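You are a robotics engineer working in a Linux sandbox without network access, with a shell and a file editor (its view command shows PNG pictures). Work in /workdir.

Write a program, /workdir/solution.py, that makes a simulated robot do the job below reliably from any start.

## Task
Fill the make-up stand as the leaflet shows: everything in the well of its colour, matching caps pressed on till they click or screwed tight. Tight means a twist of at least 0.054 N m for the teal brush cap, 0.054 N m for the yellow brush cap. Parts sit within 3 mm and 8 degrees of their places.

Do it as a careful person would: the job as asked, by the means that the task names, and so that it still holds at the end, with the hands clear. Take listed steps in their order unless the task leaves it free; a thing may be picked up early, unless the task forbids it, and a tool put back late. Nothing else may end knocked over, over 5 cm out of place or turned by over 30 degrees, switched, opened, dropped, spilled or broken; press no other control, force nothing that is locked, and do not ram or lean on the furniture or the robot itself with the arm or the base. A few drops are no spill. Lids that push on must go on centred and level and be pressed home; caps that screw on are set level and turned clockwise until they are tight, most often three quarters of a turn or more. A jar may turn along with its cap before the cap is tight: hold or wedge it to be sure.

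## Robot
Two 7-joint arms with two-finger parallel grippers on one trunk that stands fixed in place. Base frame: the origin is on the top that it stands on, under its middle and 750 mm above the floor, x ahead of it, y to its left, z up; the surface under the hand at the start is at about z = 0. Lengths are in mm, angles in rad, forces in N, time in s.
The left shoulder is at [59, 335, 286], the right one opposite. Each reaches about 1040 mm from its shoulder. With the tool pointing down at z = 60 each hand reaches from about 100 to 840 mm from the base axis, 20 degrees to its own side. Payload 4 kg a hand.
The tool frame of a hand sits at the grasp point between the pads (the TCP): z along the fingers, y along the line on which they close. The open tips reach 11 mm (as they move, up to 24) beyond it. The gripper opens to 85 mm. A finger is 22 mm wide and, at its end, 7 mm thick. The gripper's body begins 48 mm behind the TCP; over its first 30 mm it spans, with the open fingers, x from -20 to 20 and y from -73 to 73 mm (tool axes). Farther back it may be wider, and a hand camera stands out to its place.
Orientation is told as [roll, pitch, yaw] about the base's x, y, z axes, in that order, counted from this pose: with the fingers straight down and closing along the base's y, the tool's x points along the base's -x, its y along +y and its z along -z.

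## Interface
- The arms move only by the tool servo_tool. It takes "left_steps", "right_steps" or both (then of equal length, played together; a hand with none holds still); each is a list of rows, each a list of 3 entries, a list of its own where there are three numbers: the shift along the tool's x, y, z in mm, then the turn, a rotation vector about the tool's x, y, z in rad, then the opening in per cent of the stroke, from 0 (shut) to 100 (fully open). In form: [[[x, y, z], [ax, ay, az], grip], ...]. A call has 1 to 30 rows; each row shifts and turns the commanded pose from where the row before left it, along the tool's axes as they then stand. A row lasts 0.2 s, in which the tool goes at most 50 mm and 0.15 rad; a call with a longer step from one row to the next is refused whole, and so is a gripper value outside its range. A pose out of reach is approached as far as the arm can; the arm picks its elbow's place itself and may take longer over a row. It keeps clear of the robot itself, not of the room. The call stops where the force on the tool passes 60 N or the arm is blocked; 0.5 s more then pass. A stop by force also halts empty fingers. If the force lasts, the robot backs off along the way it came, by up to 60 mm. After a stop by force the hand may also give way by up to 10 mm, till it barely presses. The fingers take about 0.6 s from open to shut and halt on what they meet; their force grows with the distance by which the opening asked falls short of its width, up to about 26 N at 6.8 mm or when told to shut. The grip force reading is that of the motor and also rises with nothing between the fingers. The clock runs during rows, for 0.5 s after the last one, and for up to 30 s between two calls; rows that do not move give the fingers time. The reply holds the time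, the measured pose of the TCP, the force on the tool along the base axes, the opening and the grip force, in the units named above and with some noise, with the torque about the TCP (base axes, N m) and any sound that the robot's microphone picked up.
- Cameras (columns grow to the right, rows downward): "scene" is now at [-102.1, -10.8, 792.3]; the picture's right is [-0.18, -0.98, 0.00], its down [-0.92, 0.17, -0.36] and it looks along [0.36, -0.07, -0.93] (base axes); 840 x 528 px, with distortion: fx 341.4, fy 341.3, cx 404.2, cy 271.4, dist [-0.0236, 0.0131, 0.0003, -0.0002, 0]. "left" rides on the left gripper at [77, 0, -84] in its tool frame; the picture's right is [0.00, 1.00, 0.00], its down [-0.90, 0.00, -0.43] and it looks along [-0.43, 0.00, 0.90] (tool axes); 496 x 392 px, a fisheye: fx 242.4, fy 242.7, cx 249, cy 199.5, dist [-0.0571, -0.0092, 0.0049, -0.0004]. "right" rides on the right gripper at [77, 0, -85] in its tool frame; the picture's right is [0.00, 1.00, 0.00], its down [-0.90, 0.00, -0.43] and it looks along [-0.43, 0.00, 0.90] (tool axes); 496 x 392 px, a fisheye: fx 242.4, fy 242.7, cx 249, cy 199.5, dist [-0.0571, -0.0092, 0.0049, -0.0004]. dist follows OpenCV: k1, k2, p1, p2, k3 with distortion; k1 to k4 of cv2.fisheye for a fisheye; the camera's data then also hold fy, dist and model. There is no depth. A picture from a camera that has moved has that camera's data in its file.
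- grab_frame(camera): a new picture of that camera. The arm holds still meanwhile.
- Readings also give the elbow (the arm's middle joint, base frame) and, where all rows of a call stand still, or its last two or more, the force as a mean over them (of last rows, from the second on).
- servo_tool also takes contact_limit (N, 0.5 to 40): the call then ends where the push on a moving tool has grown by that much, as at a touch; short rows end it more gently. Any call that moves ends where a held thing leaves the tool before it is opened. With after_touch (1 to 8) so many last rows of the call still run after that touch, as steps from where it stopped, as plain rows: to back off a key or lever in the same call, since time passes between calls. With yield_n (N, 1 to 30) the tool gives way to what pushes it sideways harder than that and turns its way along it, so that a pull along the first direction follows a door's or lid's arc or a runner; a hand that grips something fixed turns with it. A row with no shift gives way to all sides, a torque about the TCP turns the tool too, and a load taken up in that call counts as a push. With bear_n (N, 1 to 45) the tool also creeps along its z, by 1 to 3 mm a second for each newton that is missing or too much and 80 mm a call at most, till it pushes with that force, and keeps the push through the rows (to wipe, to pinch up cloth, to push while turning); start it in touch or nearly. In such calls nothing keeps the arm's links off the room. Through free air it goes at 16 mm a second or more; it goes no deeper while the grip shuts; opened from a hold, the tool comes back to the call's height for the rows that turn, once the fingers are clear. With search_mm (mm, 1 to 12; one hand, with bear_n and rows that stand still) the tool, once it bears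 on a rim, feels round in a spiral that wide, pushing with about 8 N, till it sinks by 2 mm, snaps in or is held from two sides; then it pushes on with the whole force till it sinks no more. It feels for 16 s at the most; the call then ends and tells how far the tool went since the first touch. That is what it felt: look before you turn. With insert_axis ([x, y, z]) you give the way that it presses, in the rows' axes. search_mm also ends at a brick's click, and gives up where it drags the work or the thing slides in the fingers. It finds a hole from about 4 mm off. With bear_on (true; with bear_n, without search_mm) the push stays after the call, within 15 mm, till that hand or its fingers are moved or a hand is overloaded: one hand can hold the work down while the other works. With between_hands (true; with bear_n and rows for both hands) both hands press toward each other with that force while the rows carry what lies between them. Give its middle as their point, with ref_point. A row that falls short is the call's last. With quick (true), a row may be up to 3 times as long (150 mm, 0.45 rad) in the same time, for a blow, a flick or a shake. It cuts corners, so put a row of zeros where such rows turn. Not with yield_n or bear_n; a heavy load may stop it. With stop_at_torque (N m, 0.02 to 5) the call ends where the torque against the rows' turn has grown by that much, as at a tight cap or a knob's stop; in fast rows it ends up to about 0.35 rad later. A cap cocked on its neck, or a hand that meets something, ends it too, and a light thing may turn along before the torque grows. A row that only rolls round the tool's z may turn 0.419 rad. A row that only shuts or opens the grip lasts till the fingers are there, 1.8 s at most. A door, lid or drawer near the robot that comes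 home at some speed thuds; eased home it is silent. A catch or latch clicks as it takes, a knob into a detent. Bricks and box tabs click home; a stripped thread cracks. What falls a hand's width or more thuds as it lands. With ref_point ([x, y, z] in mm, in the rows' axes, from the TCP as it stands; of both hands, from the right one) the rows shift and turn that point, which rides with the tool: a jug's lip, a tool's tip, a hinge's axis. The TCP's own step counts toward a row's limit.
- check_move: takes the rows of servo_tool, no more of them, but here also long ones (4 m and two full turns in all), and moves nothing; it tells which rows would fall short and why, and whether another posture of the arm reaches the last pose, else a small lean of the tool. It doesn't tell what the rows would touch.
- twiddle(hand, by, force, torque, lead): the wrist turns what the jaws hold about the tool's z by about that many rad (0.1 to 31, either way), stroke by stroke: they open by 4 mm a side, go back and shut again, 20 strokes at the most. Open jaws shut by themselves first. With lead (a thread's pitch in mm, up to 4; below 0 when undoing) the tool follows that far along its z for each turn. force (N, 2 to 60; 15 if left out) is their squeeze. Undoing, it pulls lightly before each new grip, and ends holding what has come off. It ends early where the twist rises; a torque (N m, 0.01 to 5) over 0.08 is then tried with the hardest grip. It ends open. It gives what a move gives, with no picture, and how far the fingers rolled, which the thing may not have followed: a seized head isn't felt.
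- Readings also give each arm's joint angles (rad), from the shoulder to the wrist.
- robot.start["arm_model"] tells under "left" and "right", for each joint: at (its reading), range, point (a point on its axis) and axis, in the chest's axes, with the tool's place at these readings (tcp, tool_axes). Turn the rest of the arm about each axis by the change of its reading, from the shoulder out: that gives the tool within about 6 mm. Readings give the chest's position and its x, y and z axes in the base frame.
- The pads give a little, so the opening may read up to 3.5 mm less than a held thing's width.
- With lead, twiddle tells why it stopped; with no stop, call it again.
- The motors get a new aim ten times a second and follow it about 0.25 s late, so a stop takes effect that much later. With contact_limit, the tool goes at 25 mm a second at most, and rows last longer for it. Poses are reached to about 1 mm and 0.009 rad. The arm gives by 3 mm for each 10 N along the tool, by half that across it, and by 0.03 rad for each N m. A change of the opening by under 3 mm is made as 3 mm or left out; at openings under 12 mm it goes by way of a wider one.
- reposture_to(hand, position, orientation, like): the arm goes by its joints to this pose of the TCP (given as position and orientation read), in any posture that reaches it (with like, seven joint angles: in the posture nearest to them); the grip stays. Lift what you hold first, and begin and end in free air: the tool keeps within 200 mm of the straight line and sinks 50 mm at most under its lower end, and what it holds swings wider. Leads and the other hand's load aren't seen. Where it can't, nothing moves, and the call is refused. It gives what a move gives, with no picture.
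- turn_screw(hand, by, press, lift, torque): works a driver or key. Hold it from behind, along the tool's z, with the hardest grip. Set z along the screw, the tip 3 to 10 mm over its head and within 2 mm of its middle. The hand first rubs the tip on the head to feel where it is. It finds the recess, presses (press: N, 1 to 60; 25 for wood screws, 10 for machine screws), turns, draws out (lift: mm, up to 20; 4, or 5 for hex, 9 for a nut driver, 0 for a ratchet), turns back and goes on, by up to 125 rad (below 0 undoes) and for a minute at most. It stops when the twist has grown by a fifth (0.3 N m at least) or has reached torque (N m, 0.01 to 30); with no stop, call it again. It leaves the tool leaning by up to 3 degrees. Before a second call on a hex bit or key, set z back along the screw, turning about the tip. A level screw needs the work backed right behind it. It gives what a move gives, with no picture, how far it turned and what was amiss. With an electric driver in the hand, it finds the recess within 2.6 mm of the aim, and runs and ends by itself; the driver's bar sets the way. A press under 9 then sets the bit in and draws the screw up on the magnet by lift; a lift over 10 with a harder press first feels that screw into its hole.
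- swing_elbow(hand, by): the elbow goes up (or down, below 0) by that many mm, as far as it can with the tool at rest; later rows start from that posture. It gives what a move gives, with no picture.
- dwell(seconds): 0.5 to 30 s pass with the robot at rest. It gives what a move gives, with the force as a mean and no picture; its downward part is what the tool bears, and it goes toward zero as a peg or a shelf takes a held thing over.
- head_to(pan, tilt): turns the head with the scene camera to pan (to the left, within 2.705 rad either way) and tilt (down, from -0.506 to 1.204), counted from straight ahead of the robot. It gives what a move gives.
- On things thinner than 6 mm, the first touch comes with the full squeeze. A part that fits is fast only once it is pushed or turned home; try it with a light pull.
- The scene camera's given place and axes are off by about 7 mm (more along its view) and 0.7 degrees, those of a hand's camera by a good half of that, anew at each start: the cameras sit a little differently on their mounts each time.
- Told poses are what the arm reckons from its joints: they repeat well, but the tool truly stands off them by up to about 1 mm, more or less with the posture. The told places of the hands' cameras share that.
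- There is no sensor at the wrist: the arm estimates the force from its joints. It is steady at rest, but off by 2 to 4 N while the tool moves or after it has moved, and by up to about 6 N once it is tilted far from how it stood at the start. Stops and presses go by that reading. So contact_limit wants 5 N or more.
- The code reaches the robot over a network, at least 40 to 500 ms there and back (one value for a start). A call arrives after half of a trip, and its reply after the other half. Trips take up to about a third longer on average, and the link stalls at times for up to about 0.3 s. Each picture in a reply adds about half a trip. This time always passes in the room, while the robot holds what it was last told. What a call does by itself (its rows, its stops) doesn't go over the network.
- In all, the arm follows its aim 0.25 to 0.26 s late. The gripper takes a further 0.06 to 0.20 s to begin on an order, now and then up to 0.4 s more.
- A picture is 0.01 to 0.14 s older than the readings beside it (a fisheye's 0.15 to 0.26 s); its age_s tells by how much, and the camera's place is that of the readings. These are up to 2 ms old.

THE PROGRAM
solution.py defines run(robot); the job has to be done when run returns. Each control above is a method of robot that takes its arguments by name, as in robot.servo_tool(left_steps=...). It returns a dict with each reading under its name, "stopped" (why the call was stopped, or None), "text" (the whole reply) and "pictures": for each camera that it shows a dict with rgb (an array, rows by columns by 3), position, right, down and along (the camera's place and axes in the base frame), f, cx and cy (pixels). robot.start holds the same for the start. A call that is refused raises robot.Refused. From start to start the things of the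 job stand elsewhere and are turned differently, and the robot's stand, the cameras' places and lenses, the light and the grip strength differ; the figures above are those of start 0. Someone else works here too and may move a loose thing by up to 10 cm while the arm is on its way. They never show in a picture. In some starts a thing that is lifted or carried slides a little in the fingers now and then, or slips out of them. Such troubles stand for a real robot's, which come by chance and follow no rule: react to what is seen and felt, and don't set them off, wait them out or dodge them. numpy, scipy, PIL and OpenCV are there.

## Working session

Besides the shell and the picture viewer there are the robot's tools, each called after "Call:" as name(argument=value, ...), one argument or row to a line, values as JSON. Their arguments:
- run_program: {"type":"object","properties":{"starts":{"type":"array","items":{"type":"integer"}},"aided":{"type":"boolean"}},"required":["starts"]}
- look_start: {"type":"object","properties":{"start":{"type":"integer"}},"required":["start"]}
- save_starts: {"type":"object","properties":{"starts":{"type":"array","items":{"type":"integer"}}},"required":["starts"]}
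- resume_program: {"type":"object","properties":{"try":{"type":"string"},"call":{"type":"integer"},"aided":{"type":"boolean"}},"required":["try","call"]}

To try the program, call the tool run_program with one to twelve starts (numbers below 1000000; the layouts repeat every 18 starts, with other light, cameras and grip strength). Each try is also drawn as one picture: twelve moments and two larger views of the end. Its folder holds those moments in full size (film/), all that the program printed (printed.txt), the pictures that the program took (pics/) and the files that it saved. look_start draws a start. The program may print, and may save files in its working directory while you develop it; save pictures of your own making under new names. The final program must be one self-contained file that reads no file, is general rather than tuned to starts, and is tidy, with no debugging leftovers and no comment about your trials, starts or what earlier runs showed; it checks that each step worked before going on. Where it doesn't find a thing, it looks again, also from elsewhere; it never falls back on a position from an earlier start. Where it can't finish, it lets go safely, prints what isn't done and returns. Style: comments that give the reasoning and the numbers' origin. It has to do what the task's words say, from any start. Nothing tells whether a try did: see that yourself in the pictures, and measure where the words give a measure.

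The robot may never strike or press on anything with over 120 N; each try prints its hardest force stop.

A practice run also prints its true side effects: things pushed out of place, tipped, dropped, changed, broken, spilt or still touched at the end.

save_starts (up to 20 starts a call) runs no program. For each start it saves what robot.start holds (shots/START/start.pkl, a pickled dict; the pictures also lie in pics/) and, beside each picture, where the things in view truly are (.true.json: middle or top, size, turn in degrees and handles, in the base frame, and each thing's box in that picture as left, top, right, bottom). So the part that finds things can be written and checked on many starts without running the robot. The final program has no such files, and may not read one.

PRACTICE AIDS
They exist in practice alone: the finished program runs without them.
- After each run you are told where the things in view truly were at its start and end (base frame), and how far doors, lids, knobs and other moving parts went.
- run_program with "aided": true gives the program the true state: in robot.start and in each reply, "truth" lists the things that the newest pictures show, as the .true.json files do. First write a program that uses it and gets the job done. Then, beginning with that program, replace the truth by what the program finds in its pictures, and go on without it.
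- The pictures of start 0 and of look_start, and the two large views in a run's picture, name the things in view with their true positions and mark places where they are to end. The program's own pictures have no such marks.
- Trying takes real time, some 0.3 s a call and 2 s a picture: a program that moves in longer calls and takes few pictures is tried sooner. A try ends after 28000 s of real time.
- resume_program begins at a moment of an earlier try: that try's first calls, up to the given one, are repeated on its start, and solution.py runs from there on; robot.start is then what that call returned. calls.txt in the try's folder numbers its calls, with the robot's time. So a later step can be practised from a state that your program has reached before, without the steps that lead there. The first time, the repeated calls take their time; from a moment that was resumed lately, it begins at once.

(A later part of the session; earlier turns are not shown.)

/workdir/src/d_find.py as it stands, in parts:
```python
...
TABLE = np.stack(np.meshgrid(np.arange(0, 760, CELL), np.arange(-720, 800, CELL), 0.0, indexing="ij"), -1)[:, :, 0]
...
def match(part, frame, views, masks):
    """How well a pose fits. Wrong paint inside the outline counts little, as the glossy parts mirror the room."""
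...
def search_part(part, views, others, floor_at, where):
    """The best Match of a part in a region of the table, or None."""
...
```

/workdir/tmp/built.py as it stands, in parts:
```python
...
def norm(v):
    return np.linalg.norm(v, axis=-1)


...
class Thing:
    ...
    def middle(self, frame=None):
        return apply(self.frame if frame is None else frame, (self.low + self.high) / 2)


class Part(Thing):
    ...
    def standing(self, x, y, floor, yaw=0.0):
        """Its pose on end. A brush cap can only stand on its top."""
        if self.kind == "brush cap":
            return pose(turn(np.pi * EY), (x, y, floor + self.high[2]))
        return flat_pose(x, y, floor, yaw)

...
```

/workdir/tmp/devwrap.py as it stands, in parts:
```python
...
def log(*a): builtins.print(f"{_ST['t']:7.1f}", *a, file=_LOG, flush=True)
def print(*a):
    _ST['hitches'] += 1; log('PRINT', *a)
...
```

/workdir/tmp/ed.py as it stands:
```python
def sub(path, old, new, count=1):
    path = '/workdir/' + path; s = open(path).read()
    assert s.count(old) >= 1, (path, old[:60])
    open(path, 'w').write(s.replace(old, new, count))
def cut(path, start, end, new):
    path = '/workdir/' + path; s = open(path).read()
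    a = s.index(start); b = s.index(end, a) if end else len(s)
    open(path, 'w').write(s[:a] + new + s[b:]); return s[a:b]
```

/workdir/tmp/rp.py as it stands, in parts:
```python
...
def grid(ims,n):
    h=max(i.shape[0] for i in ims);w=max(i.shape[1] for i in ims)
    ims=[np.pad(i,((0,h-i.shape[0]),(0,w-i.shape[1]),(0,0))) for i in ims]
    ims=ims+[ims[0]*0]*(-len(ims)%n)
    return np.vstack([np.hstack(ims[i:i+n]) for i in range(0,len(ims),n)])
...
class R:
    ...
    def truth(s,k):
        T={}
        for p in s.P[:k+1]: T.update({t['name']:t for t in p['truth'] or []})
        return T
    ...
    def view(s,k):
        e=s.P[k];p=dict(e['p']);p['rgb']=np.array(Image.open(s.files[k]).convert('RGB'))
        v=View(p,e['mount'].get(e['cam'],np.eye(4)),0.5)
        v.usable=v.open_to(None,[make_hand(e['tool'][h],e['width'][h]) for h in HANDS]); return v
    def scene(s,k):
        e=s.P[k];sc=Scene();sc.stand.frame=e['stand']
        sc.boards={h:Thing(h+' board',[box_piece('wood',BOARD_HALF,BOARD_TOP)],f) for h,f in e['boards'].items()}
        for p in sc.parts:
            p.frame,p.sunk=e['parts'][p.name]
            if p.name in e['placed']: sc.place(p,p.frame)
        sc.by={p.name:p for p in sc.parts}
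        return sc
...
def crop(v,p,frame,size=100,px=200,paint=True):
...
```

Call:
run_program(
  starts=[8,9,1,7],
  aided=true,
)

```text
start 8: the program ran to its end; ended at 1088 s after 400 calls; force stops 0; side effects: none; picture: runs/017_start8/film.png
truly, at the start (base frame, mm): make-up stand middle [281.0, 87.0, 15.0], turned -179.0 degrees; pink lipstick middle [287.0, 217.0, 44.0], turned 14.0 degrees; red lipstick middle [335.0, 255.0, 44.0], turned 89.0 degrees; purple lipstick middle [280.0, 281.0, 44.0], turned 63.0 degrees; orange lipstick middle [204.0, 217.0, 44.0], turned -41.0 degrees; teal nail polish middle [206.0, 336.0, 33.0], turned -135.0 degrees; yellow nail polish middle [391.0, 321.0, 33.0], turned 28.0 degrees; blue blusher brush middle [385.0, 260.0, 65.0], turned 90.0 degrees; pink lipstick cap middle [293.0, -277.0, 30.0], turned 135.0 degrees; red lipstick cap middle [395.0, -260.0, 30.0], turned 76.0 degrees; purple lipstick cap middle [205.0, -291.0, 30.0], turned -159.0 degrees; orange lipstick cap middle [219.0, -166.0, 30.0], turned 53.0 degrees; teal brush cap middle [357.0, -114.0, 18.0], turned 75.0 degrees; yellow brush cap middle [192.0, -217.0, 16.0], turned -98.0 degrees; cream trolley middle [488.0, 575.0, 382.0], turned -90.0 degrees; make-up stand leaflet middle [547.0, 58.0, 133.0], turned -95.0 degrees
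truly, at the end (base frame, mm): make-up stand middle [281.0, 87.0, 15.0], turned -179.0 degrees; red lipstick middle [305.0, 110.0, 50.0], turned 83.0 degrees; purple lipstick middle [256.0, 109.0, 50.0], turned 64.0 degrees; orange lipstick middle [205.0, 109.0, 50.0], turned -15.0 degrees; teal nail polish middle [337.0, 54.0, 39.0], turned -91.0 degrees; yellow nail polish middle [225.0, 52.0, 39.0], turned -1.0 degrees; blue blusher brush middle [282.0, 45.0, 71.0], turned 49.0 degrees; red lipstick cap middle [305.0, 110.0, 72.0], turned 81.0 degrees; purple lipstick cap middle [256.0, 109.0, 72.0], turned -176.0 degrees; orange lipstick cap middle [205.0, 109.0, 72.0], turned 47.0 degrees; teal brush cap middle [337.0, 54.0, 60.0], turned -147.0 degrees; yellow brush cap middle [225.0, 52.0, 60.0], turned -88.0 degrees; slate grey hand towel middle [366.0, -573.0, 66.0], its own corners [[520.0, -529.0, 88.0], [168.0, -546.0, -15.0], [209.0, -687.0, 69.0], [539.0, -715.0, 3.0]], 26% lying open; make-up stand leaflet middle [547.0, 58.0, 133.0], turned -95.0 degrees; make-up stand parts board middle [310.0, 290.0, 16.0], turned -90.0 degrees; make-up stand fittings board middle [310.0, -210.0, 17.0], turned -90.0 degrees
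truly, parts that move: trolley castor turns from 0 (shut) to 360 (open) degrees: 0 at the start, 0 to 0 on the way, 0 at the end; trolley wheel turns from 0 (shut) to 360 (open) degrees: 0 at the start, 0 to 0 on the way, 0 at the end; top white drawer unit drawer slides from 0 (shut) to 475 (open) mm: 0 at the start, 0 to 0 on the way, 0 at the end
done 13 hitches 3

start 9: the program ran to its end; ended at 600 s after 169 calls; force stops 0; side effects: none; picture: runs/017_start9/film.png
truly, at the start (base frame, mm): make-up stand middle [267.0, 1.0, 15.0], turned -74.0 degrees; pink lipstick middle [378.0, 162.0, 44.0], turned 96.0 degrees; red lipstick middle [271.0, 198.0, 44.0], turned -61.0 degrees; purple lipstick middle [386.0, 258.0, 44.0], turned 104.0 degrees; orange lipstick middle [315.0, 162.0, 44.0], turned 134.0 degrees; teal nail polish middle [379.0, 315.0, 33.0], turned 47.0 degrees; yellow nail polish middle [203.0, 238.0, 33.0], turned 121.0 degrees; blue blusher brush middle [385.0, 210.0, 65.0], turned 90.0 degrees; pink lipstick cap middle [343.0, -163.0, 30.0], turned -155.0 degrees; red lipstick cap middle [303.0, -258.0, 30.0], turned -42.0 degrees; purple lipstick cap middle [261.0, -346.0, 30.0], turned -170.0 degrees; orange lipstick cap middle [172.0, -199.0, 10.0], turned -87.0 degrees; teal brush cap middle [172.0, -269.0, 10.0], turned 179.0 degrees; yellow brush cap middle [392.0, -243.0, 18.0], turned -127.0 degrees; make-up stand leaflet middle [547.0, -64.0, 133.0], turned -96.0 degrees; make-up stand parts board middle [310.0, 240.0, 16.0], turned -90.0 degrees
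truly, at the end (base frame, mm): make-up stand middle [267.0, 1.0, 15.0], turned -74.0 degrees; pink lipstick middle [378.0, 162.0, 44.0], turned 96.0 degrees; red lipstick middle [271.0, 198.0, 44.0], turned -61.0 degrees; purple lipstick middle [386.0, 258.0, 44.0], turned 104.0 degrees; orange lipstick middle [315.0, 162.0, 44.0], turned 134.0 degrees; teal nail polish middle [379.0, 315.0, 33.0], turned 47.0 degrees; yellow nail polish middle [203.0, 238.0, 33.0], turned 121.0 degrees; blue blusher brush middle [385.0, 210.0, 65.0], turned 90.0 degrees; pink lipstick cap middle [343.0, -163.0, 30.0], turned -155.0 degrees; red lipstick cap middle [303.0, -258.0, 30.0], turned -42.0 degrees; purple lipstick cap middle [261.0, -346.0, 30.0], turned -170.0 degrees; orange lipstick cap middle [172.0, -199.0, 10.0], turned -87.0 degrees; teal brush cap middle [172.0, -269.0, 10.0], turned 179.0 degrees; yellow brush cap middle [400.0, -240.0, 18.0], turned -134.0 degrees; make-up stand fittings board middle [310.0, -260.0, 17.0], turned -90.0 degrees; make-up stand parts board middle [310.0, 240.0, 16.0], turned -90.0 degrees
truly, parts that move: trolley castor turns from 0 (shut) to 360 (open) degrees: 0 at the start, 0 to 0 on the way, 0 at the end
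CAPPED
done 0 hitches 12

start 1: the program ran to its end; ended at 1169 s after 395 calls; force stops 0; side effects: none; picture: runs/017_start1/film.png
truly, at the start (base frame, mm): make-up stand middle [269.0, -58.0, 15.0], turned 104.0 degrees; pink lipstick middle [235.0, 128.0, 44.0], turned 90.0 degrees; red lipstick middle [275.0, 132.0, 44.0], turned 97.0 degrees; purple lipstick middle [228.0, 183.0, 44.0], turned -169.0 degrees; orange lipstick middle [342.0, 187.0, 44.0], turned -174.0 degrees; teal nail polish middle [417.0, 205.0, 33.0], turned -57.0 degrees; yellow nail polish middle [363.0, 114.0, 33.0], turned -160.0 degrees; blue blusher brush middle [385.0, 160.0, 65.0], turned 90.0 degrees; pink lipstick cap middle [437.0, -383.0, 10.0], turned 75.0 degrees; red lipstick cap middle [177.0, -334.0, 10.0], turned -98.0 degrees; purple lipstick cap middle [275.0, -366.0, 30.0], turned -5.0 degrees; orange lipstick cap middle [302.0, -307.0, 30.0], turned -111.0 degrees; teal brush cap middle [186.0, -306.0, 10.0], turned 48.0 degrees; yellow brush cap middle [328.0, -254.0, 18.0], turned 141.0 degrees; make-up stand leaflet middle [561.0, -37.0, 133.0], turned -93.0 degrees; dark brown hand towel middle [488.0, -601.0, 13.0], its own corners [[571.0, -734.0, 3.0], [286.0, -634.0, 4.0], [335.0, -684.0, 4.0], [549.0, -759.0, 9.0]], 27% lying open
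truly, at the end (base frame, mm): make-up stand middle [269.0, -58.0, 15.0], turned 104.0 degrees; pink lipstick middle [307.0, -125.0, 50.0], turned 87.0 degrees; red lipstick middle [296.0, -76.0, 50.0], turned 106.0 degrees; purple lipstick middle [284.0, -28.0, 50.0], turned 177.0 degrees; orange lipstick middle [272.0, 21.0, 50.0], turned 155.0 degrees; teal nail polish middle [249.0, -120.0, 39.0], turned -77.0 degrees; yellow nail polish middle [223.0, -11.0, 39.0], turned -168.0 degrees; blue blusher brush middle [227.0, -68.0, 71.0], turned 164.0 degrees; pink lipstick cap middle [307.0, -125.0, 72.0], turned 121.0 degrees; red lipstick cap middle [296.0, -76.0, 72.0], turned -56.0 degrees; purple lipstick cap middle [284.0, -28.0, 72.0], turned 145.0 degrees; orange lipstick cap middle [272.0, 21.0, 72.0], turned -118.0 degrees; teal brush cap middle [249.0, -120.0, 60.0], turned 95.0 degrees; yellow brush cap middle [223.0, -11.0, 60.0], turned -133.0 degrees; make-up stand fittings board middle [310.0, -330.0, 17.0], turned -99.0 degrees; make-up stand leaflet middle [561.0, -37.0, 133.0], turned -93.0 degrees
truly, parts that move: trolley castor turns from 0 (shut) to 360 (open) degrees: 0 at the start, 0 to 0 on the way, 0 at the end; top white drawer unit drawer slides from 0 (shut) to 475 (open) mm: 0 at the start, 0 to 0 on the way, 0 at the end
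done 13 hitches 3

start 7: the program ran to its end; ended at 479 s after 205 calls; force stops 0; side effects: vanity yellow is still touched; picture: runs/017_start7/film.png
truly, at the start (base frame, mm): make-up stand middle [288.0, 6.0, 15.0], turned -87.0 degrees; pink lipstick middle [357.0, 256.0, 44.0], turned 45.0 degrees; red lipstick middle [164.0, 324.0, 9.0], turned -90.0 degrees; purple lipstick middle [370.0, 332.0, 44.0], turned 88.0 degrees; orange lipstick middle [265.0, 252.0, 44.0], turned 126.0 degrees; teal nail polish middle [204.0, 234.0, 33.0], turned 77.0 degrees; yellow nail polish middle [332.0, 199.0, 33.0], turned -107.0 degrees; blue blusher brush middle [385.0, 210.0, 65.0], turned 90.0 degrees; pink lipstick cap middle [329.0, -356.0, 30.0], turned 107.0 degrees; red lipstick cap middle [409.0, -322.0, 30.0], turned 86.0 degrees; purple lipstick cap middle [328.0, -136.0, 10.0], turned -4.0 degrees; orange lipstick cap middle [366.0, -318.0, 30.0], turned 103.0 degrees; teal brush cap middle [234.0, -237.0, 18.0], turned 138.0 degrees; yellow brush cap middle [221.0, -170.0, 18.0], turned 59.0 degrees; make-up stand parts board middle [310.0, 240.0, 16.0], turned -90.0 degrees; cream trolley middle [488.0, 525.0, 382.0], turned -90.0 degrees
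truly, at the end (base frame, mm): make-up stand middle [288.0, 6.0, 15.0], turned -87.0 degrees; pink lipstick middle [357.0, 256.0, 44.0], turned 45.0 degrees; red lipstick middle [164.0, 324.0, 9.0], turned -90.0 degrees; purple lipstick middle [370.0, 332.0, 44.0], turned 88.0 degrees; orange lipstick middle [265.0, 252.0, 44.0], turned 126.0 degrees; teal nail polish middle [204.0, 234.0, 33.0], turned 77.0 degrees; yellow nail polish middle [390.0, -84.0, 25.0], turned 90.0 degrees; blue blusher brush middle [385.0, 210.0, 65.0], turned 90.0 degrees; pink lipstick cap middle [329.0, -356.0, 30.0], turned 107.0 degrees; red lipstick cap middle [409.0, -322.0, 30.0], turned 86.0 degrees; purple lipstick cap middle [328.0, -136.0, 10.0], turned -4.0 degrees; orange lipstick cap middle [366.0, -318.0, 30.0], turned 103.0 degrees; teal brush cap middle [225.0, -232.0, 18.0], turned 144.0 degrees; yellow brush cap middle [221.0, -170.0, 18.0], turned 59.0 degrees; make-up stand leaflet middle [556.0, -18.0, 133.0], turned -82.0 degrees; make-up stand fittings board middle [310.0, -260.0, 17.0], turned -90.0 degrees
truly, parts that move: trolley castor turns from 0 (shut) to 360 (open) degrees: 0 at the start, 0 to 0 on the way, 0 at the end; top white drawer unit drawer slides from 0 (shut) to 475 (open) mm: 0 at the start, 0 to 0 on the way, 0 at the end
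CAPPED
done 0 hitches 12
```

```bash
cd /workdir; cat > tmp/s.sh <<'EOF'
#!/bin/bash
# s.sh RUN : summary of hitches
for d in /workdir/runs/$1_start*; do echo "== ${d##*/}"; grep -h "PRINT\|CRASH\|CAPPED\|REFUSED\|PECK\|SLID\|leant\|out of reach\|CPU\|Error\|stand moved\|thud\|crack" $d/log.txt | cut -c1-${2:-150}; done
EOF
chmod +x tmp/s.sh; tmp/s.sh 017
```

```text
== 017_start1
  149.0 stand moved [0.3 1.4] err [-0.7  0.9  0.1] tilt 0/0
  269.7 stand moved [-0.2 -1.1] err [-1.2 -0.3  0.1] tilt 0/0
  306.9 PECK teal brush cap seat [ 260.8 -105.7   84.7]
  315.4 stand moved [-0.4  1.6] err [-1.7  1.   0.1] tilt 0/0
  434.9 stand moved [1.6 0.3] err [0.3 0.7 0.1] tilt 0/0
  450.4 PECK yellow brush cap seat [230.1 -25.1  93.5]
  719.2 PRINT lipstick cap: the pink lipstick cap points the other way
  752.4 stand moved [-1.5 -0.4] err [-2.6  0.5  0.1] tilt 0/0
  770.5 stand moved [ 1.4 -0.1] err [-1.2  0.4  0.1] tilt 0/0
  777.9 PRINT lipstick cap: the stand may have been moved
  839.1 inhand pink lipstick cap SLID [-4.   0.   8.7] 3deg true [ 1.1  0.1 -2.1]
  948.2 REFUSED reposture_to it found no way there; nothing moved right [[0.391, 0.08, 0.201, 1.873, -0.023, 1.192, -0.079], [-2.023, -0.684, -2.285, 
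  948.2 REFUSED reposture_to it found no way there; nothing moved right [[0.391, 0.08, 0.201, 1.873, -0.023, 1.192, -0.079], [-2.023, -0.684, -2.285, 
  948.2 REFUSED reposture_to it found no way there; nothing moved right [[0.391, 0.08, 0.201, 1.873, -0.023, 1.192, -0.079], [-2.023, -0.684, -2.285, 
  948.2 REFUSED reposture_to it found no way there; nothing moved right [[0.391, 0.08, 0.201, 1.873, -0.023, 1.192, -0.079], [-2.023, -0.684, -2.285, 
  948.2 REFUSED reposture_to it found no way there; nothing moved right [[0.391, 0.08, 0.201, 1.873, -0.023, 1.192, -0.079], [-2.023, -0.684, -2.285, 
  948.2 REFUSED reposture_to it found no way there; nothing moved right [[0.391, 0.08, 0.201, 1.873, -0.023, 1.192, -0.079], [-2.023, -0.684, -2.285, 
  948.2 REFUSED reposture_to it found no way there; nothing moved right [[0.391, 0.08, 0.201, 1.873, -0.023, 1.192, -0.079], [-2.023, -0.684, -2.285, 
  948.2 REFUSED reposture_to it found no way there; nothing moved right [[0.391, 0.08, 0.201, 1.873, -0.023, 1.192, -0.079], [-2.023, -0.684, -2.285, 
  963.2 stand moved [0.2 1.3] err [-1.1  1.   0.1] tilt 0/0
 1008.5 PRINT purple lipstick cap: the purple lipstick may have been moved
 1048.6 PECK purple lipstick cap seat [279.5 -24.8  79.6]
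 1168.3 PRINT The stand is filled.
 1168.3 CPU 85
== 017_start7
  150.1 PRINT nail polish: the fingers shut to 19.2 mm, not on the teal nail polish
  190.3 PRINT nail polish: the fingers shut to 13.9 mm, not on the teal nail polish
  222.3 PRINT nail polish: the teal nail polish points the other way
  244.1 PRINT nail polish: the fingers shut to 19.6 mm, not on the teal nail polish
  276.6 PRINT yellow nail polish: the left arm stopped: stopped in row 7 (left hand): the held thing left the tool; the commanded pose is now the meas
  279.0 PRINT nail polish: the yellow nail polish is out of the hand
  310.7 PRINT yellow nail polish: the left arm stopped: stopped in row 7 (left hand): the held thing left the tool; the commanded pose is now the meas
  313.5 PRINT nail polish: the yellow nail polish is out of the hand
  350.6 REFUSED reposture_to it found no way there; nothing moved left [[0.869, 0.269, -0.461, 2.346, 0.855, 0.995, 0.586], [2.182, -0.642, 0.986, 2.3
  350.6 REFUSED reposture_to it found no way there; nothing moved left [[0.869, 0.269, -0.461, 2.346, 0.855, 0.995, 0.586], [2.182, -0.642, 0.986, 2.3
  350.6 REFUSED reposture_to it found no way there; nothing moved left [[0.869, 0.269, -0.461, 2.346, 0.855, 0.995, 0.586], [2.182, -0.642, 0.986, 2.3
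  366.8 inhand yellow nail polish SLID [6.9 0.  5.5] 6deg true [17.1  0.3 17.6]
  373.7 inhand yellow nail polish SLID [6.9 0.  5.5] 6deg true [17.1 -0.1 17.6]
  377.9 inhand yellow nail polish SLID [8.1 0.  5.2] 3deg true [17.   0.  18.1]
  380.6 PECK yellow nail polish seat [322.8 -25.4  49. ]
  425.8 PRINT yellow nail polish: the yellow nail polish doesn't go in
  435.7 inhand yellow nail polish SLID [8.8 0.  4.4] 3deg true [18.1 -0.6 18. ]
  442.4 PRINT yellow nail polish: the yellow nail polish met something before the table
  447.8 inhand yellow nail polish SLID [9.4 0.  3.6] 3deg true [18.1  0.  18.7]
  454.5 PRINT yellow nail polish: the yellow nail polish met something before the table
  459.9 inhand yellow nail polish SLID [10.   0.   2.8] 3deg true [18.1 -0.5 17.7]
  466.5 PRINT yellow nail polish: the yellow nail polish met something before the table
  471.9 inhand yellow nail polish SLID [10.   0.   2.8] 3deg true [17.8 -0.5 18.3]
  478.6 PRINT yellow nail polish: the yellow nail polish met something before the table
  478.6 CAPPED
  478.6 CPU 69
== 017_start8
  101.5 REFUSED reposture_to it found no way there; nothing moved left [[-1.833, -0.225, -1.934, 2.262, 0.061, 1.126, -2.482], [0.639, -0.225, 0.513, 
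  117.3 REFUSED reposture_to it found no way there; nothing moved left [[-1.868, -0.621, -2.566, 1.538, -0.024, 1.358, -2.32], [0.572, -0.232, 0.714, 
  242.3 PRINT brush cap: the stand may have been moved
  324.8 PECK teal brush cap seat [336.1  35.7  83.4]
  506.7 PRINT brush cap: the stand may have been moved
  551.6 REFUSED reposture_to it found no way there; nothing moved right [[1.707, -0.684, 0.93, 2.129, 0.534, 1.484, 2.367], [2.583, -0.775, 1.923, 2.0
  551.6 REFUSED reposture_to it found no way there; nothing moved right [[1.707, -0.684, 0.93, 2.129, 0.534, 1.484, 2.367], [2.583, -0.775, 1.923, 2.0
  551.6 REFUSED reposture_to it found no way there; nothing moved right [[1.707, -0.684, 0.93, 2.129, 0.534, 1.484, 2.367], [2.583, -0.775, 1.923, 2.0
  551.6 REFUSED reposture_to it found no way there; nothing moved right [[1.707, -0.684, 0.93, 2.129, 0.534, 1.484, 2.367], [2.583, -0.775, 1.923, 2.0
  551.6 REFUSED reposture_to it found no way there; nothing moved right [[1.707, -0.684, 0.93, 2.129, 0.534, 1.484, 2.367], [2.583, -0.775, 1.923, 2.0
  551.6 REFUSED reposture_to it found no way there; nothing moved right [[1.707, -0.684, 0.93, 2.129, 0.534, 1.484, 2.367], [2.583, -0.775, 1.923, 2.0
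  864.0 stand moved [-1.4  0.4] err [-0.8  1.   0.1] tilt 0/0
  966.4 PRINT orange lipstick cap: the hand can't put the orange lipstick cap there as it holds it
 1044.7 inhand blue blusher brush SLID [ 4.   0.  -3.2] 0deg true [0.6 0.2 0.8]
 1044.7 stand moved [ 2.  -0.5] err [ 0.9 -0.1  0.1] tilt 0/0
 1050.7 inhand blue blusher brush SLID [ 3.4  0.  -2.4] 0deg true [ 0.  -0.5  0.5]
 1054.2 inhand blue blusher brush SLID [ 4.   0.  -3.2] 0deg true [ 0.3 -0.4  0.4]
 1056.4 PECK blue blusher brush seat [282.7  34.2  65.6]
 1088.1 PRINT The stand is filled.
 1088.1 CPU 80
== 017_start9
  120.0 PRINT nail polish: the yellow nail polish points the other way
  149.3 PRINT nail polish: the fingers shut to 19.1 mm, not on the yellow nail polish
  193.4 PRINT nail polish: the yellow nail polish points the other way
  225.2 PRINT nail polish: the fingers shut to 19.1 mm, not on the yellow nail polish
  270.4 PRINT nail polish: the teal nail polish points the other way
  292.9 PRINT nail polish: the yellow nail polish points the other way
  325.4 PRINT nail polish: the fingers shut to 18.3 mm, not on the yellow nail polish
  381.2 PRINT nail polish: the fingers shut to 20.0 mm, not on the yellow nail polish
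  424.1 PRINT nail polish: the yellow nail polish points the other way
  452.8 PRINT nail polish: the fingers shut to 20.3 mm, not on the yellow nail polish
  511.1 PRINT nail polish: the fingers shut to 20.0 mm, not on the yellow nail polish
  558.9 PRINT nail polish: the yellow nail polish points the other way
  600.2 PRINT nail polish: the fingers shut to 19.7 mm, not on the yellow nail polish
  600.2 CAPPED
  600.2 CPU 185
```

```bash
cd /workdir; grep -h "FOUND.*nail\|MOUNT\|ROOM" runs/017_start9/log.txt | head -8| cut -c1-160; grep -h "FOUND.*nail\|MOUNT\|ROOM" runs/017_start7/log.txt | head -8| cut -c1-160; cd tmp; cat > v4.py <<'EOF'
from rp import *
rows=[]
for n in ('017_start9','017_start7'):
    r=R(n);k0=next(k for k,e in enumerate(r.P) if e['parts']['teal nail polish'][0] is not None);sc=r.scene(k0)
    for nm in ('teal nail polish','yellow nail polish'):
        p=sc.by[nm];rows+=[crop(r.view(k),p,p.frame,110,140) for k in range(k0-4,k0)]
cv2.imwrite('o.png',grid(rows,8))
EOF
python3 v4.py
```

```text
    0.0 ROOM [450. -54.] [303. 438.] [306.8 240.6] [ 306.4 -262.3]
   26.2 MOUNT [ 2.6 -1.7  1.5] 0.1
   60.4 MOUNT [1.5 2.7 0.8] 0.15
   84.5 ROOM [450. -54.] [306. 426.] [310.2 240.1] [ 309.6 -259.1]
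   84.5 FOUND teal nail polish [379.6 314.4  32.8] z[-0.0, -0.0, 1.0] err [ 0.6 -0.6 -0.2] tilt 0/0
   84.5 FOUND yellow nail polish [ 381.2 -227.8   15.9] z[-0.78, 0.62, 0.06] err [ 178.2 -465.8  -17.1] tilt 87/0
  169.0 FOUND yellow nail polish [ 392.1 -235.3   15.1] z[0.72, -0.69, 0.05] err [ 189.1 -473.3  -17.9] tilt 87/0
  245.3 FOUND yellow nail polish [ 385.5 -224.7   14.6] z[-0.71, 0.71, 0.03] err [ 182.5 -462.7  -18.4] tilt 89/0
    0.0 ROOM [462. -36.] [300. 429.] [306.1 235.3] [ 305.3 -257.1]
   27.3 MOUNT [ 3.1  0.6 -5.2] 0.16
   56.5 MOUNT [2.4 1.8 1.4] 0.08
   77.4 ROOM [462. -36.] [303. 426.] [310.  239.8] [ 309.4 -260.3]
   77.4 FOUND teal nail polish [ 232.9 -230.4   17.2] z[-0.63, -0.78, -0.03] err [  28.9 -464.4  -15.8] tilt 92/0
   77.4 FOUND yellow nail polish [331.5 198.4  33. ] z[-0.0, -0.0, 1.0] err [-0.5 -0.6 -0. ] tilt 0/0
  166.4 FOUND teal nail polish [ 235.7 -234.3   17.5] z[-0.7, -0.72, -0.03] err [  31.7 -468.3  -15.5] tilt 92/0
  208.1 FOUND teal nail polish [ 235.6 -219.8   13.5] z[0.66, 0.75, -0.1] err [  31.6 -453.8  -19.5] tilt 96/0
```

View /workdir/tmp/o.png

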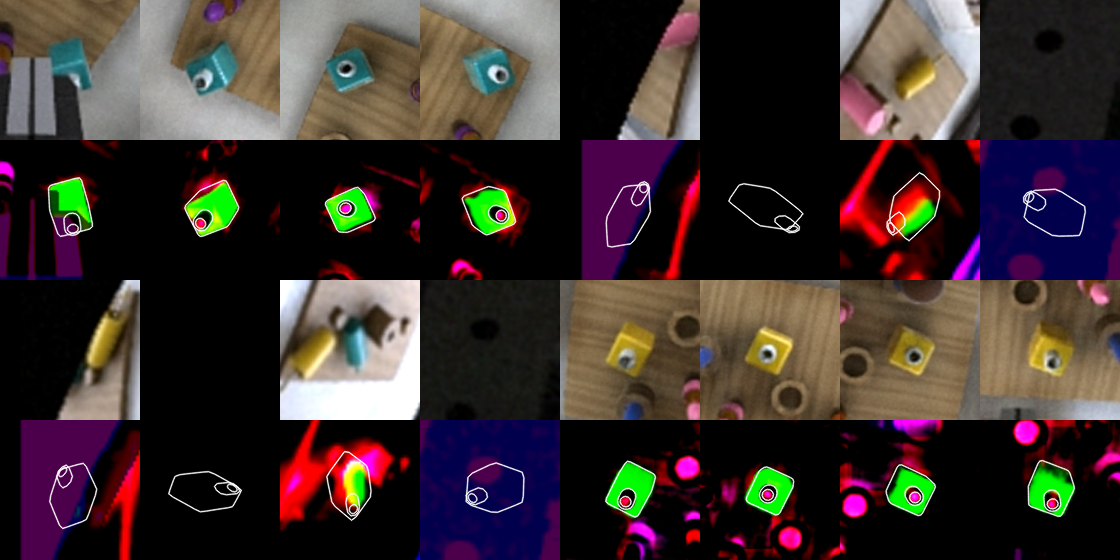

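```bash
cd /workdir/tmp; cat > v5.py <<'EOF'
from rp import *
import d_find
rows=[]
f0=d_find.settle_fit
def sf(p,f,*a):
    m=f0(p,f,*a);print('   ',p.middle(f),round(f[2,2],1),'->',p.middle(m.frame),round(m.frame[2,2],2),np.array(m[:4]));return m
d_find.settle_fit=sf
for n,nm in (('017_start9','yellow nail polish'),('017_start7','teal nail polish')):
    r=R(n);k0=next(k for k,e in enumerate(r.P) if e['parts']['teal nail polish'][0] is not None);sc=r.scene(k0)
    p=sc.by[nm];t=r.truth(k0-1)[nm];print(t['centre'])
    V=[r.view(k) for k in range(k0-4,k0)]
    print(search_part(p,V,[],sc.floor_at,norm(TABLE-sc.boards['left'].frame[:3,3])<270) is not None)
    f=p.standing(*t['centre'][:2],8,np.radians(t['yaw']));print(np.array(match(p,f,V,[v.usable for v in V])[:4]))
    rows+=[crop(v,p,f,110,140) for v in V]
    V=[r.view(k) for k in range(3,7)]
    print(np.array(match(p,p.frame,V,[v.usable for v in V])[:4]))
    rows+=[crop(v,p,p.frame,110,140) for v in V]
cv2.imwrite('o.png',grid(rows,8))
EOF
python3 v5.py
```

```text
[203.0, 238.0, 33.0]
    [204.  238.5  33. ] 1.0 -> [202.92 239.29  32.88] 1.0 [ 369.78    0.55    0.53 1117.12]
    [202.25 238.25  14.  ] 0.0 -> [211.23 245.4   22.56] -0.0 [ 203.47    0.44    0.39 1478.12]
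    [193.75 229.75  14.  ] 0.0 -> [192.73 233.51  22.25] -0.0 [ 279.05    0.44    0.43 1395.87]
    [213.2  235.55  22.  ] 0.0 -> [217.03 242.49  28.77] 0.24 [-137.48    0.22    0.26 1471.41]
    [224.8  232.45  22.  ] 0.0 -> [228.11 246.1   23.91] -0.2 [-143.55    0.23    0.25 1485.95]
True
[ 361.52    0.55    0.52 1103.71]
[ 527.91    0.61    0.54 1471.12]
[204.0, 234.0, 33.0]
    [204. 234.  33.] 1.0 -> [203.89 233.65  32.91] 1.0 [312.09   0.56   0.53 904.42]
    [198.05 233.8   18.  ] 0.0 -> [200.74 236.95  22.03] 0.0 [ 221.32    0.45    0.42 1220.18]
    [194.95 222.2   18.  ] 0.0 -> [198.32 224.75  22.09] -0.0 [ 244.88    0.45    0.43 1190.86]
    [189.8 240.   14. ] 0.0 -> [190.8  238.1   22.21] -0.0 [ 215.71    0.43    0.43 1161.62]
    [200.2 234.   14. ] 0.0 -> [202.19 235.14  22.25] 0.0 [ 150.84    0.43    0.39 1182.73]
True
[311.74   0.56   0.53 904.87]
[ 449.5     0.54    0.51 1468.36]
```

View /workdir/tmp/o.png

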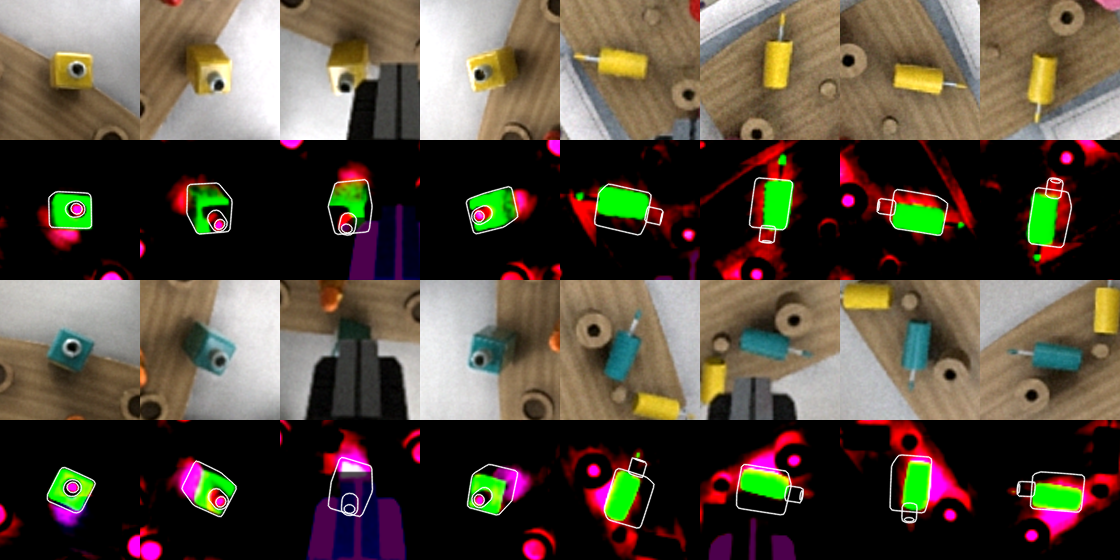

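```bash
cd /workdir; awk '$1>=255 && $1<=385' runs/017_start7/log.txt | grep -v "pic \|REFUSED\|look_round" | cut -c1-175; grep -h REFUSED runs/017_start*/log.txt | sed 's/REFUSED.*moved//' | tr -d ' ' | cut -c1-200
```

```text
  260.7 FOUND teal nail polish [ 231.3 -232.    16.6] z[-0.67, -0.74, -0.02] err [  27.3 -466.   -16.4] tilt 91/0
  260.7 PLAN 0.8s yellow nail polish [331.5 198.4  33. ] z[-0.0, -0.0, 1.0] left (12, 0) 0.3 40.0 -> None
  264.8 #105 l approach.travel.move 6 [327.8 187.2 174. ] F [ 0.6 -0.8  1.1] w 40.0 q [ 0.6  0.2 -0.1  2.1  0.3  0.9 -2.2]
  264.8 refit yellow nail polish [0.4 0.2 0. ] 0.3deg err [-0.1 -0.4 -0. ] tilt 0/0
  269.9 #107 l approach.lower.feel 20 [328.8 188.1  91.2] F [ 1.1 -0.2  2.7] w 40.0
  269.9 refit yellow nail polish [-0.4 -0.2  0. ] 0.0deg err [-0.4 -0.6 -0. ] tilt 0/0
  273.2 #109 l approach.lower.feel 11 [330.8 196.2  51.7] F [ 1.6 -1.7  0.6] w 40.0
  274.6 #110 l g.take.grip 2 [330.9 196.1  51.8] F [ 1.6 -1.8  1. ] w 28.1
  274.6 LOSE yellow nail polish
  276.6 #111 l deliver.withdraw.move 11 [330.6 195.9 171.8] F [ 0.6 -1.7 -0.7] w 0.0 stopped in row 7 (left hand): the held thing left the tool; the commanded pose is now the 
  276.6 PRINT yellow nail polish: the left arm stopped: stopped in row 7 (left hand): the held thing left the tool; the commanded pose is now the measured one
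  277.6 #112 l do_step.advance.deliver 2 [330.6 195.9 171.8] F [ 0.5 -2.2 -0.6] w 0.0
  279.0 #113 l advance.deliver.grip 2 [330.6 195.9 171.7] F [ 0.5 -2.2 -0.5] w 40.0
  279.0 PRINT nail polish: the yellow nail polish is out of the hand
  292.6 LOSE yellow nail polish
  292.6 FOUND yellow nail polish [313.  151.4  21.9] z[-0.55, -0.83, -0.0] err [ 0.  -0.6 -0.1] tilt 90/90
  292.6 PLAN 1.8s yellow nail polish [313.  151.4  21.9] z[-0.55, -0.83, -0.0] left (90, 0) 0.1 40.0 -> [300. 174.  22.] z[-0.0, -1.0, 0.0]
  298.6 #122 l approach.travel.move 8 [315.4 155.7 175.2] F [ 0.9  0.5 -0.4] w 40.0 q [ 0.3  0.2 -0.4  2.1  0.1  0.8  1.4]
  298.6 refit yellow nail polish [0.2 0.5 0. ] 0.4deg err [ 0.2 -0.1 -0.1] tilt 90/90
  304.2 #124 l approach.lower.feel 23 [316.  156.4  78.8] F [ 0.6 -0.1  0.9] w 40.0
  304.2 refit yellow nail polish [0.5 0.4 0. ] 0.2deg err [ 0.7  0.4 -0.1] tilt 90/90
  304.2 ends yellow nail polish 0.45 0.2
  307.5 #126 l approach.lower.feel 11 [316.3 156.8  38.7] F [ 1.  -0.9  1.5] w 40.0
  308.9 #127 l g.take.grip 2 [316.4 156.8  38.8] F [ 1.  -0.8  1.2] w 28.1
  308.9 LOSE yellow nail polish
  310.7 #128 l deliver.withdraw.move 11 [316.7 156.8 147.2] F [ 0.9 -0.7 -1. ] w 0.0 stopped in row 7 (left hand): the held thing left the tool; the commanded pose is now the 
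  310.7 PRINT yellow nail polish: the left arm stopped: stopped in row 7 (left hand): the held thing left the tool; the commanded pose is now the measured one
  311.7 #129 l do_step.advance.deliver 2 [316.8 156.9 147.1] F [ 1.3 -0.6 -0.9] w 0.0
  313.5 #130 l advance.deliver.grip 2 [316.8 156.9 147.1] F [ 1.1 -0.4 -1.2] w 40.0
  313.5 PRINT nail polish: the yellow nail polish is out of the hand
  327.1 LOSE yellow nail polish
  327.1 FOUND yellow nail polish [298.8 185.7  22. ] z[-0.84, -0.55, 0.0] err [-0.2 -0.3 -0. ] tilt 90/90
  327.1 PLAN 0.3s yellow nail polish [298.8 185.7  22. ] z[-0.84, -0.55, 0.0] left (55, 0) 0.3 40.0 -> None
  335.7 #139 l approach.travel.move 30 [269.  162.9 182.9] F [2.5 0.3 2. ] w 40.0 q [ 0.9  0.2 -0.5  2.3  0.8  1.   0.4]
  337.3 #140 l approach.travel.move 5 [265.2 163.8 172.5] F [ 2.4 -1.2  1.3] w 40.0 q [ 0.9  0.3 -0.5  2.3  0.8  1.   0.5]
  337.3 refit yellow nail polish [0.7 0.1 0. ] 0.2deg err [ 0.5 -0.2 -0. ] tilt 90/90
  343.2 #142 l approach.lower.feel 24 [267.4 165.4  68.2] F [ 1.6 -0.6  2.2] w 40.0
  343.2 refit yellow nail polish [0.3 0.2 0. ] 0.2deg err [ 0.8  0.  -0. ] tilt 90/90
  343.2 ends yellow nail polish 0.34 0.29
  346.4 #144 l approach.lower.feel 11 [287.  178.4  35.1] F [ 1.9 -1.5  0.5] w 40.0
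  347.8 #145 l g.take.grip 2 [287.  178.2  35.1] F [ 1.5 -1.5  0.4] w 28.1
  347.8 LOSE yellow nail polish
  350.6 #146 l deliver.withdraw.move 11 [286.9 177.7 172.6] F [ 2.2 -0.5 -1.9] w 28.1
  354.1 #147 r make_way.travel.move 6 [ 279.2 -330.4  279.7] F [-2.5  1.9 -0.7] w 0.0 q [ 1.9 -0.9  0.9  2.1  0.6  1.7  1.6]
  359.6 #148 l insert.carry.travel.reposture 0 [265.6 -80.6 302.3] F [-0.7 -1.1  1.1] w 28.1 q [-0.4 -0.3 -1.5  2.3  1.  -0.1 -0.2] miss 0.04
  365.3 #149 l insert.carry.travel.reposture 0 [324.  -34.4 190.1] F [-1.2 -2.8 -0.8] w 28.1 q [-2.4 -0.5 -2.5  2.4  1.4 -1.2 -0.4] miss 0.02
  366.8 #150 l carry.travel.move 4 [322.5 -35.7 189.8] F [-0.4 -2.1 -0.5] w 28.1 q [-2.4 -0.5 -2.5  2.4  1.4 -1.2 -0.4]
  366.8 inhand yellow nail polish SLID [6.9 0.  5.5] 6deg true [17.1  0.3 17.6]
  373.7 #152 l insert.lower.feel 29 [323.  -25.8  79.8] F [-1.3 -1.5  1.6] w 28.1
  373.7 inhand yellow nail polish SLID [6.9 0.  5.5] 6deg true [17.1 -0.1 17.6]
  376.3 #154 l deliver.insert.feel 9 [323.  -25.6  63.8] F [-0.8 -1.5  2. ] w 28.1 stopped in row 7 (left hand): TOUCH
  377.9 #155 l deliver.insert.move 5 [323.2 -25.4  79.1] F [-0.2 -1.8 -1.3] w 28.1
  377.9 inhand yellow nail polish SLID [8.1 0.  5.2] 3deg true [17.   0.  18.1]
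  380.6 #157 l deliver.insert.feel 11 [323.1 -26.   66.8] F [-1.2 -2.   2. ] w 28.1 stopped in row 8 (left hand): TOUCH
  380.6 PECK yellow nail polish seat [322.8 -25.4  49. ]
  382.4 #158 l peck.try_at.move 6 [322.5 -21.7  71.7] F [-0.9 -2.6  0.6] w 28.1
  383.9 #159 l peck.try_at.feel 11 [322.1 -22.1  66.6] F [-1.  -2.1  2.9] w 28.1 stopped in row 4 (left hand): TOUCH
948.2right[[0.391,0.08,0.201,1.873,-0.023,1.192,-0.079],[-2.023,-0.684,-2.285,1.97,0.281,0.988,1.056]][-0.374,0.33,-1.32,1.847,0.303,1.396,-0.824]
948.2right[[0.391,0.08,0.201,1.873,-0.023,1.192,-0.079],[-2.023,-0.684,-2.285,1.97,0.281,0.988,1.056]][-0.646,0.086,-1.304,1.71,0.28,1.371,-0.9]
948.2right[[0.391,0.08,0.201,1.873,-0.023,1.192,-0.079],[-2.023,-0.684,-2.285,1.97,0.281,0.988,1.056]][-0.71,0.217,-1.264,1.53,-0.02,1.246,-0.623]
948.2right[[0.391,0.08,0.201,1.873,-0.023,1.192,-0.079],[-2.023,-0.684,-2.285,1.97,0.281,0.988,1.056]][-0.987,0.158,-1.342,1.522,0.326,1.282,-0.962]
948.2right[[0.391,0.08,0.201,1.873,-0.023,1.192,-0.079],[-2.023,-0.684,-2.285,1.97,0.281,0.988,1.056]][-0.629,0.22,-1.43,1.868,0.297,1.136,-0.92]
948.2right[[0.391,0.08,0.201,1.873,-0.023,1.192,-0.079],[-2.023,-0.684,-2.285,1.97,0.281,0.988,1.056]][-0.636,0.105,-1.087,1.788,0.239,1.174,-0.675]
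948.2right[[0.391,0.08,0.201,1.873,-0.023,1.192,-0.079],[-2.023,-0.684,-2.285,1.97,0.281,0.988,1.056]][-0.813,0.139,-1.462,1.631,0.228,1.385,1.845]
948.2right[[0.391,0.08,0.201,1.873,-0.023,1.192,-0.079],[-2.023,-0.684,-2.285,1.97,0.281,0.988,1.056]][-0.754,0.092,-1.313,1.639,0.151,1.372,1.927]
350.6left[[0.869,0.269,-0.461,2.346,0.855,0.995,0.586],[2.182,-0.642,0.986,2.339,0.559,1.244,1.326]][-2.372,-0.494,-2.567,2.38,1.445,-1.15,-0.439]
350.6left[[0.869,0.269,-0.461,2.346,0.855,0.995,0.586],[2.182,-0.642,0.986,2.339,0.559,1.244,1.326]][-2.098,-0.621,-2.171,2.372,1.445,-1.396,-0.491]
350.6left[[0.869,0.269,-0.461,2.346,0.855,0.995,0.586],[2.182,-0.642,0.986,2.339,0.559,1.244,1.326]][-0.723,-0.159,-1.576,2.144,1.42,0.094,0.025]
101.5left[[-1.833,-0.225,-1.934,2.262,0.061,1.126,-2.482],[0.639,-0.225,0.513,2.119,0.115,1.223,2.543]][0.966,0.563,0.001,1.551,0.231,1.384,-2.635]
117.3left[[-1.868,-0.621,-2.566,1.538,-0.024,1.358,-2.32],[0.572,-0.232,0.714,2.101,0.161,1.225,2.789]][-1.011,0.062,-1.398,1.683,-0.164,1.662,-0.005]
551.6right[[1.707,-0.684,0.93,2.129,0.534,1.484,2.367],[2.583,-0.775,1.923,2.051,0.11,0.756,-1.669]][2.831,-1.08,1.824,1.993,0.092,0.746,1.524]
551.6right[[1.707,-0.684,0.93,2.129,0.534,1.484,2.367],[2.583,-0.775,1.923,2.051,0.11,0.756,-1.669]][2.9,-0.904,2.052,1.991,-0.261,0.777,1.882]
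551.6right[[1.707,-0.684,0.93,2.129,0.534,1.484,2.367],[2.583,-0.775,1.923,2.051,0.11,0.756,-1.669]][1.521,-0.081,0.95,2.008,-0.441,0.993,0.468]
551.6right[[1.707,-0.684,0.93,2.129,0.534,1.484,2.367],[2.583,-0.775,1.923,2.051,0.11,0.756,-1.669]][0.796,0.623,0.444,1.978,-1.101,1.433,2.679]
551.6right[[1.707,-0.684,0.93,2.129,0.534,1.484,2.367],[2.583,-0.775,1.923,2.051,0.11,0.756,-1.669]][1.535,-0.09,0.962,2.007,1.137,-0.234,-1.129]
551.6right[[1.707,-0.684,0.93,2.129,0.534,1.484,2.367],[2.583,-0.775,1.923,2.051,0.11,0.756,-1.669]][1.382,-0.064,0.743,2.002,1.223,-0.138,-1.214]
```

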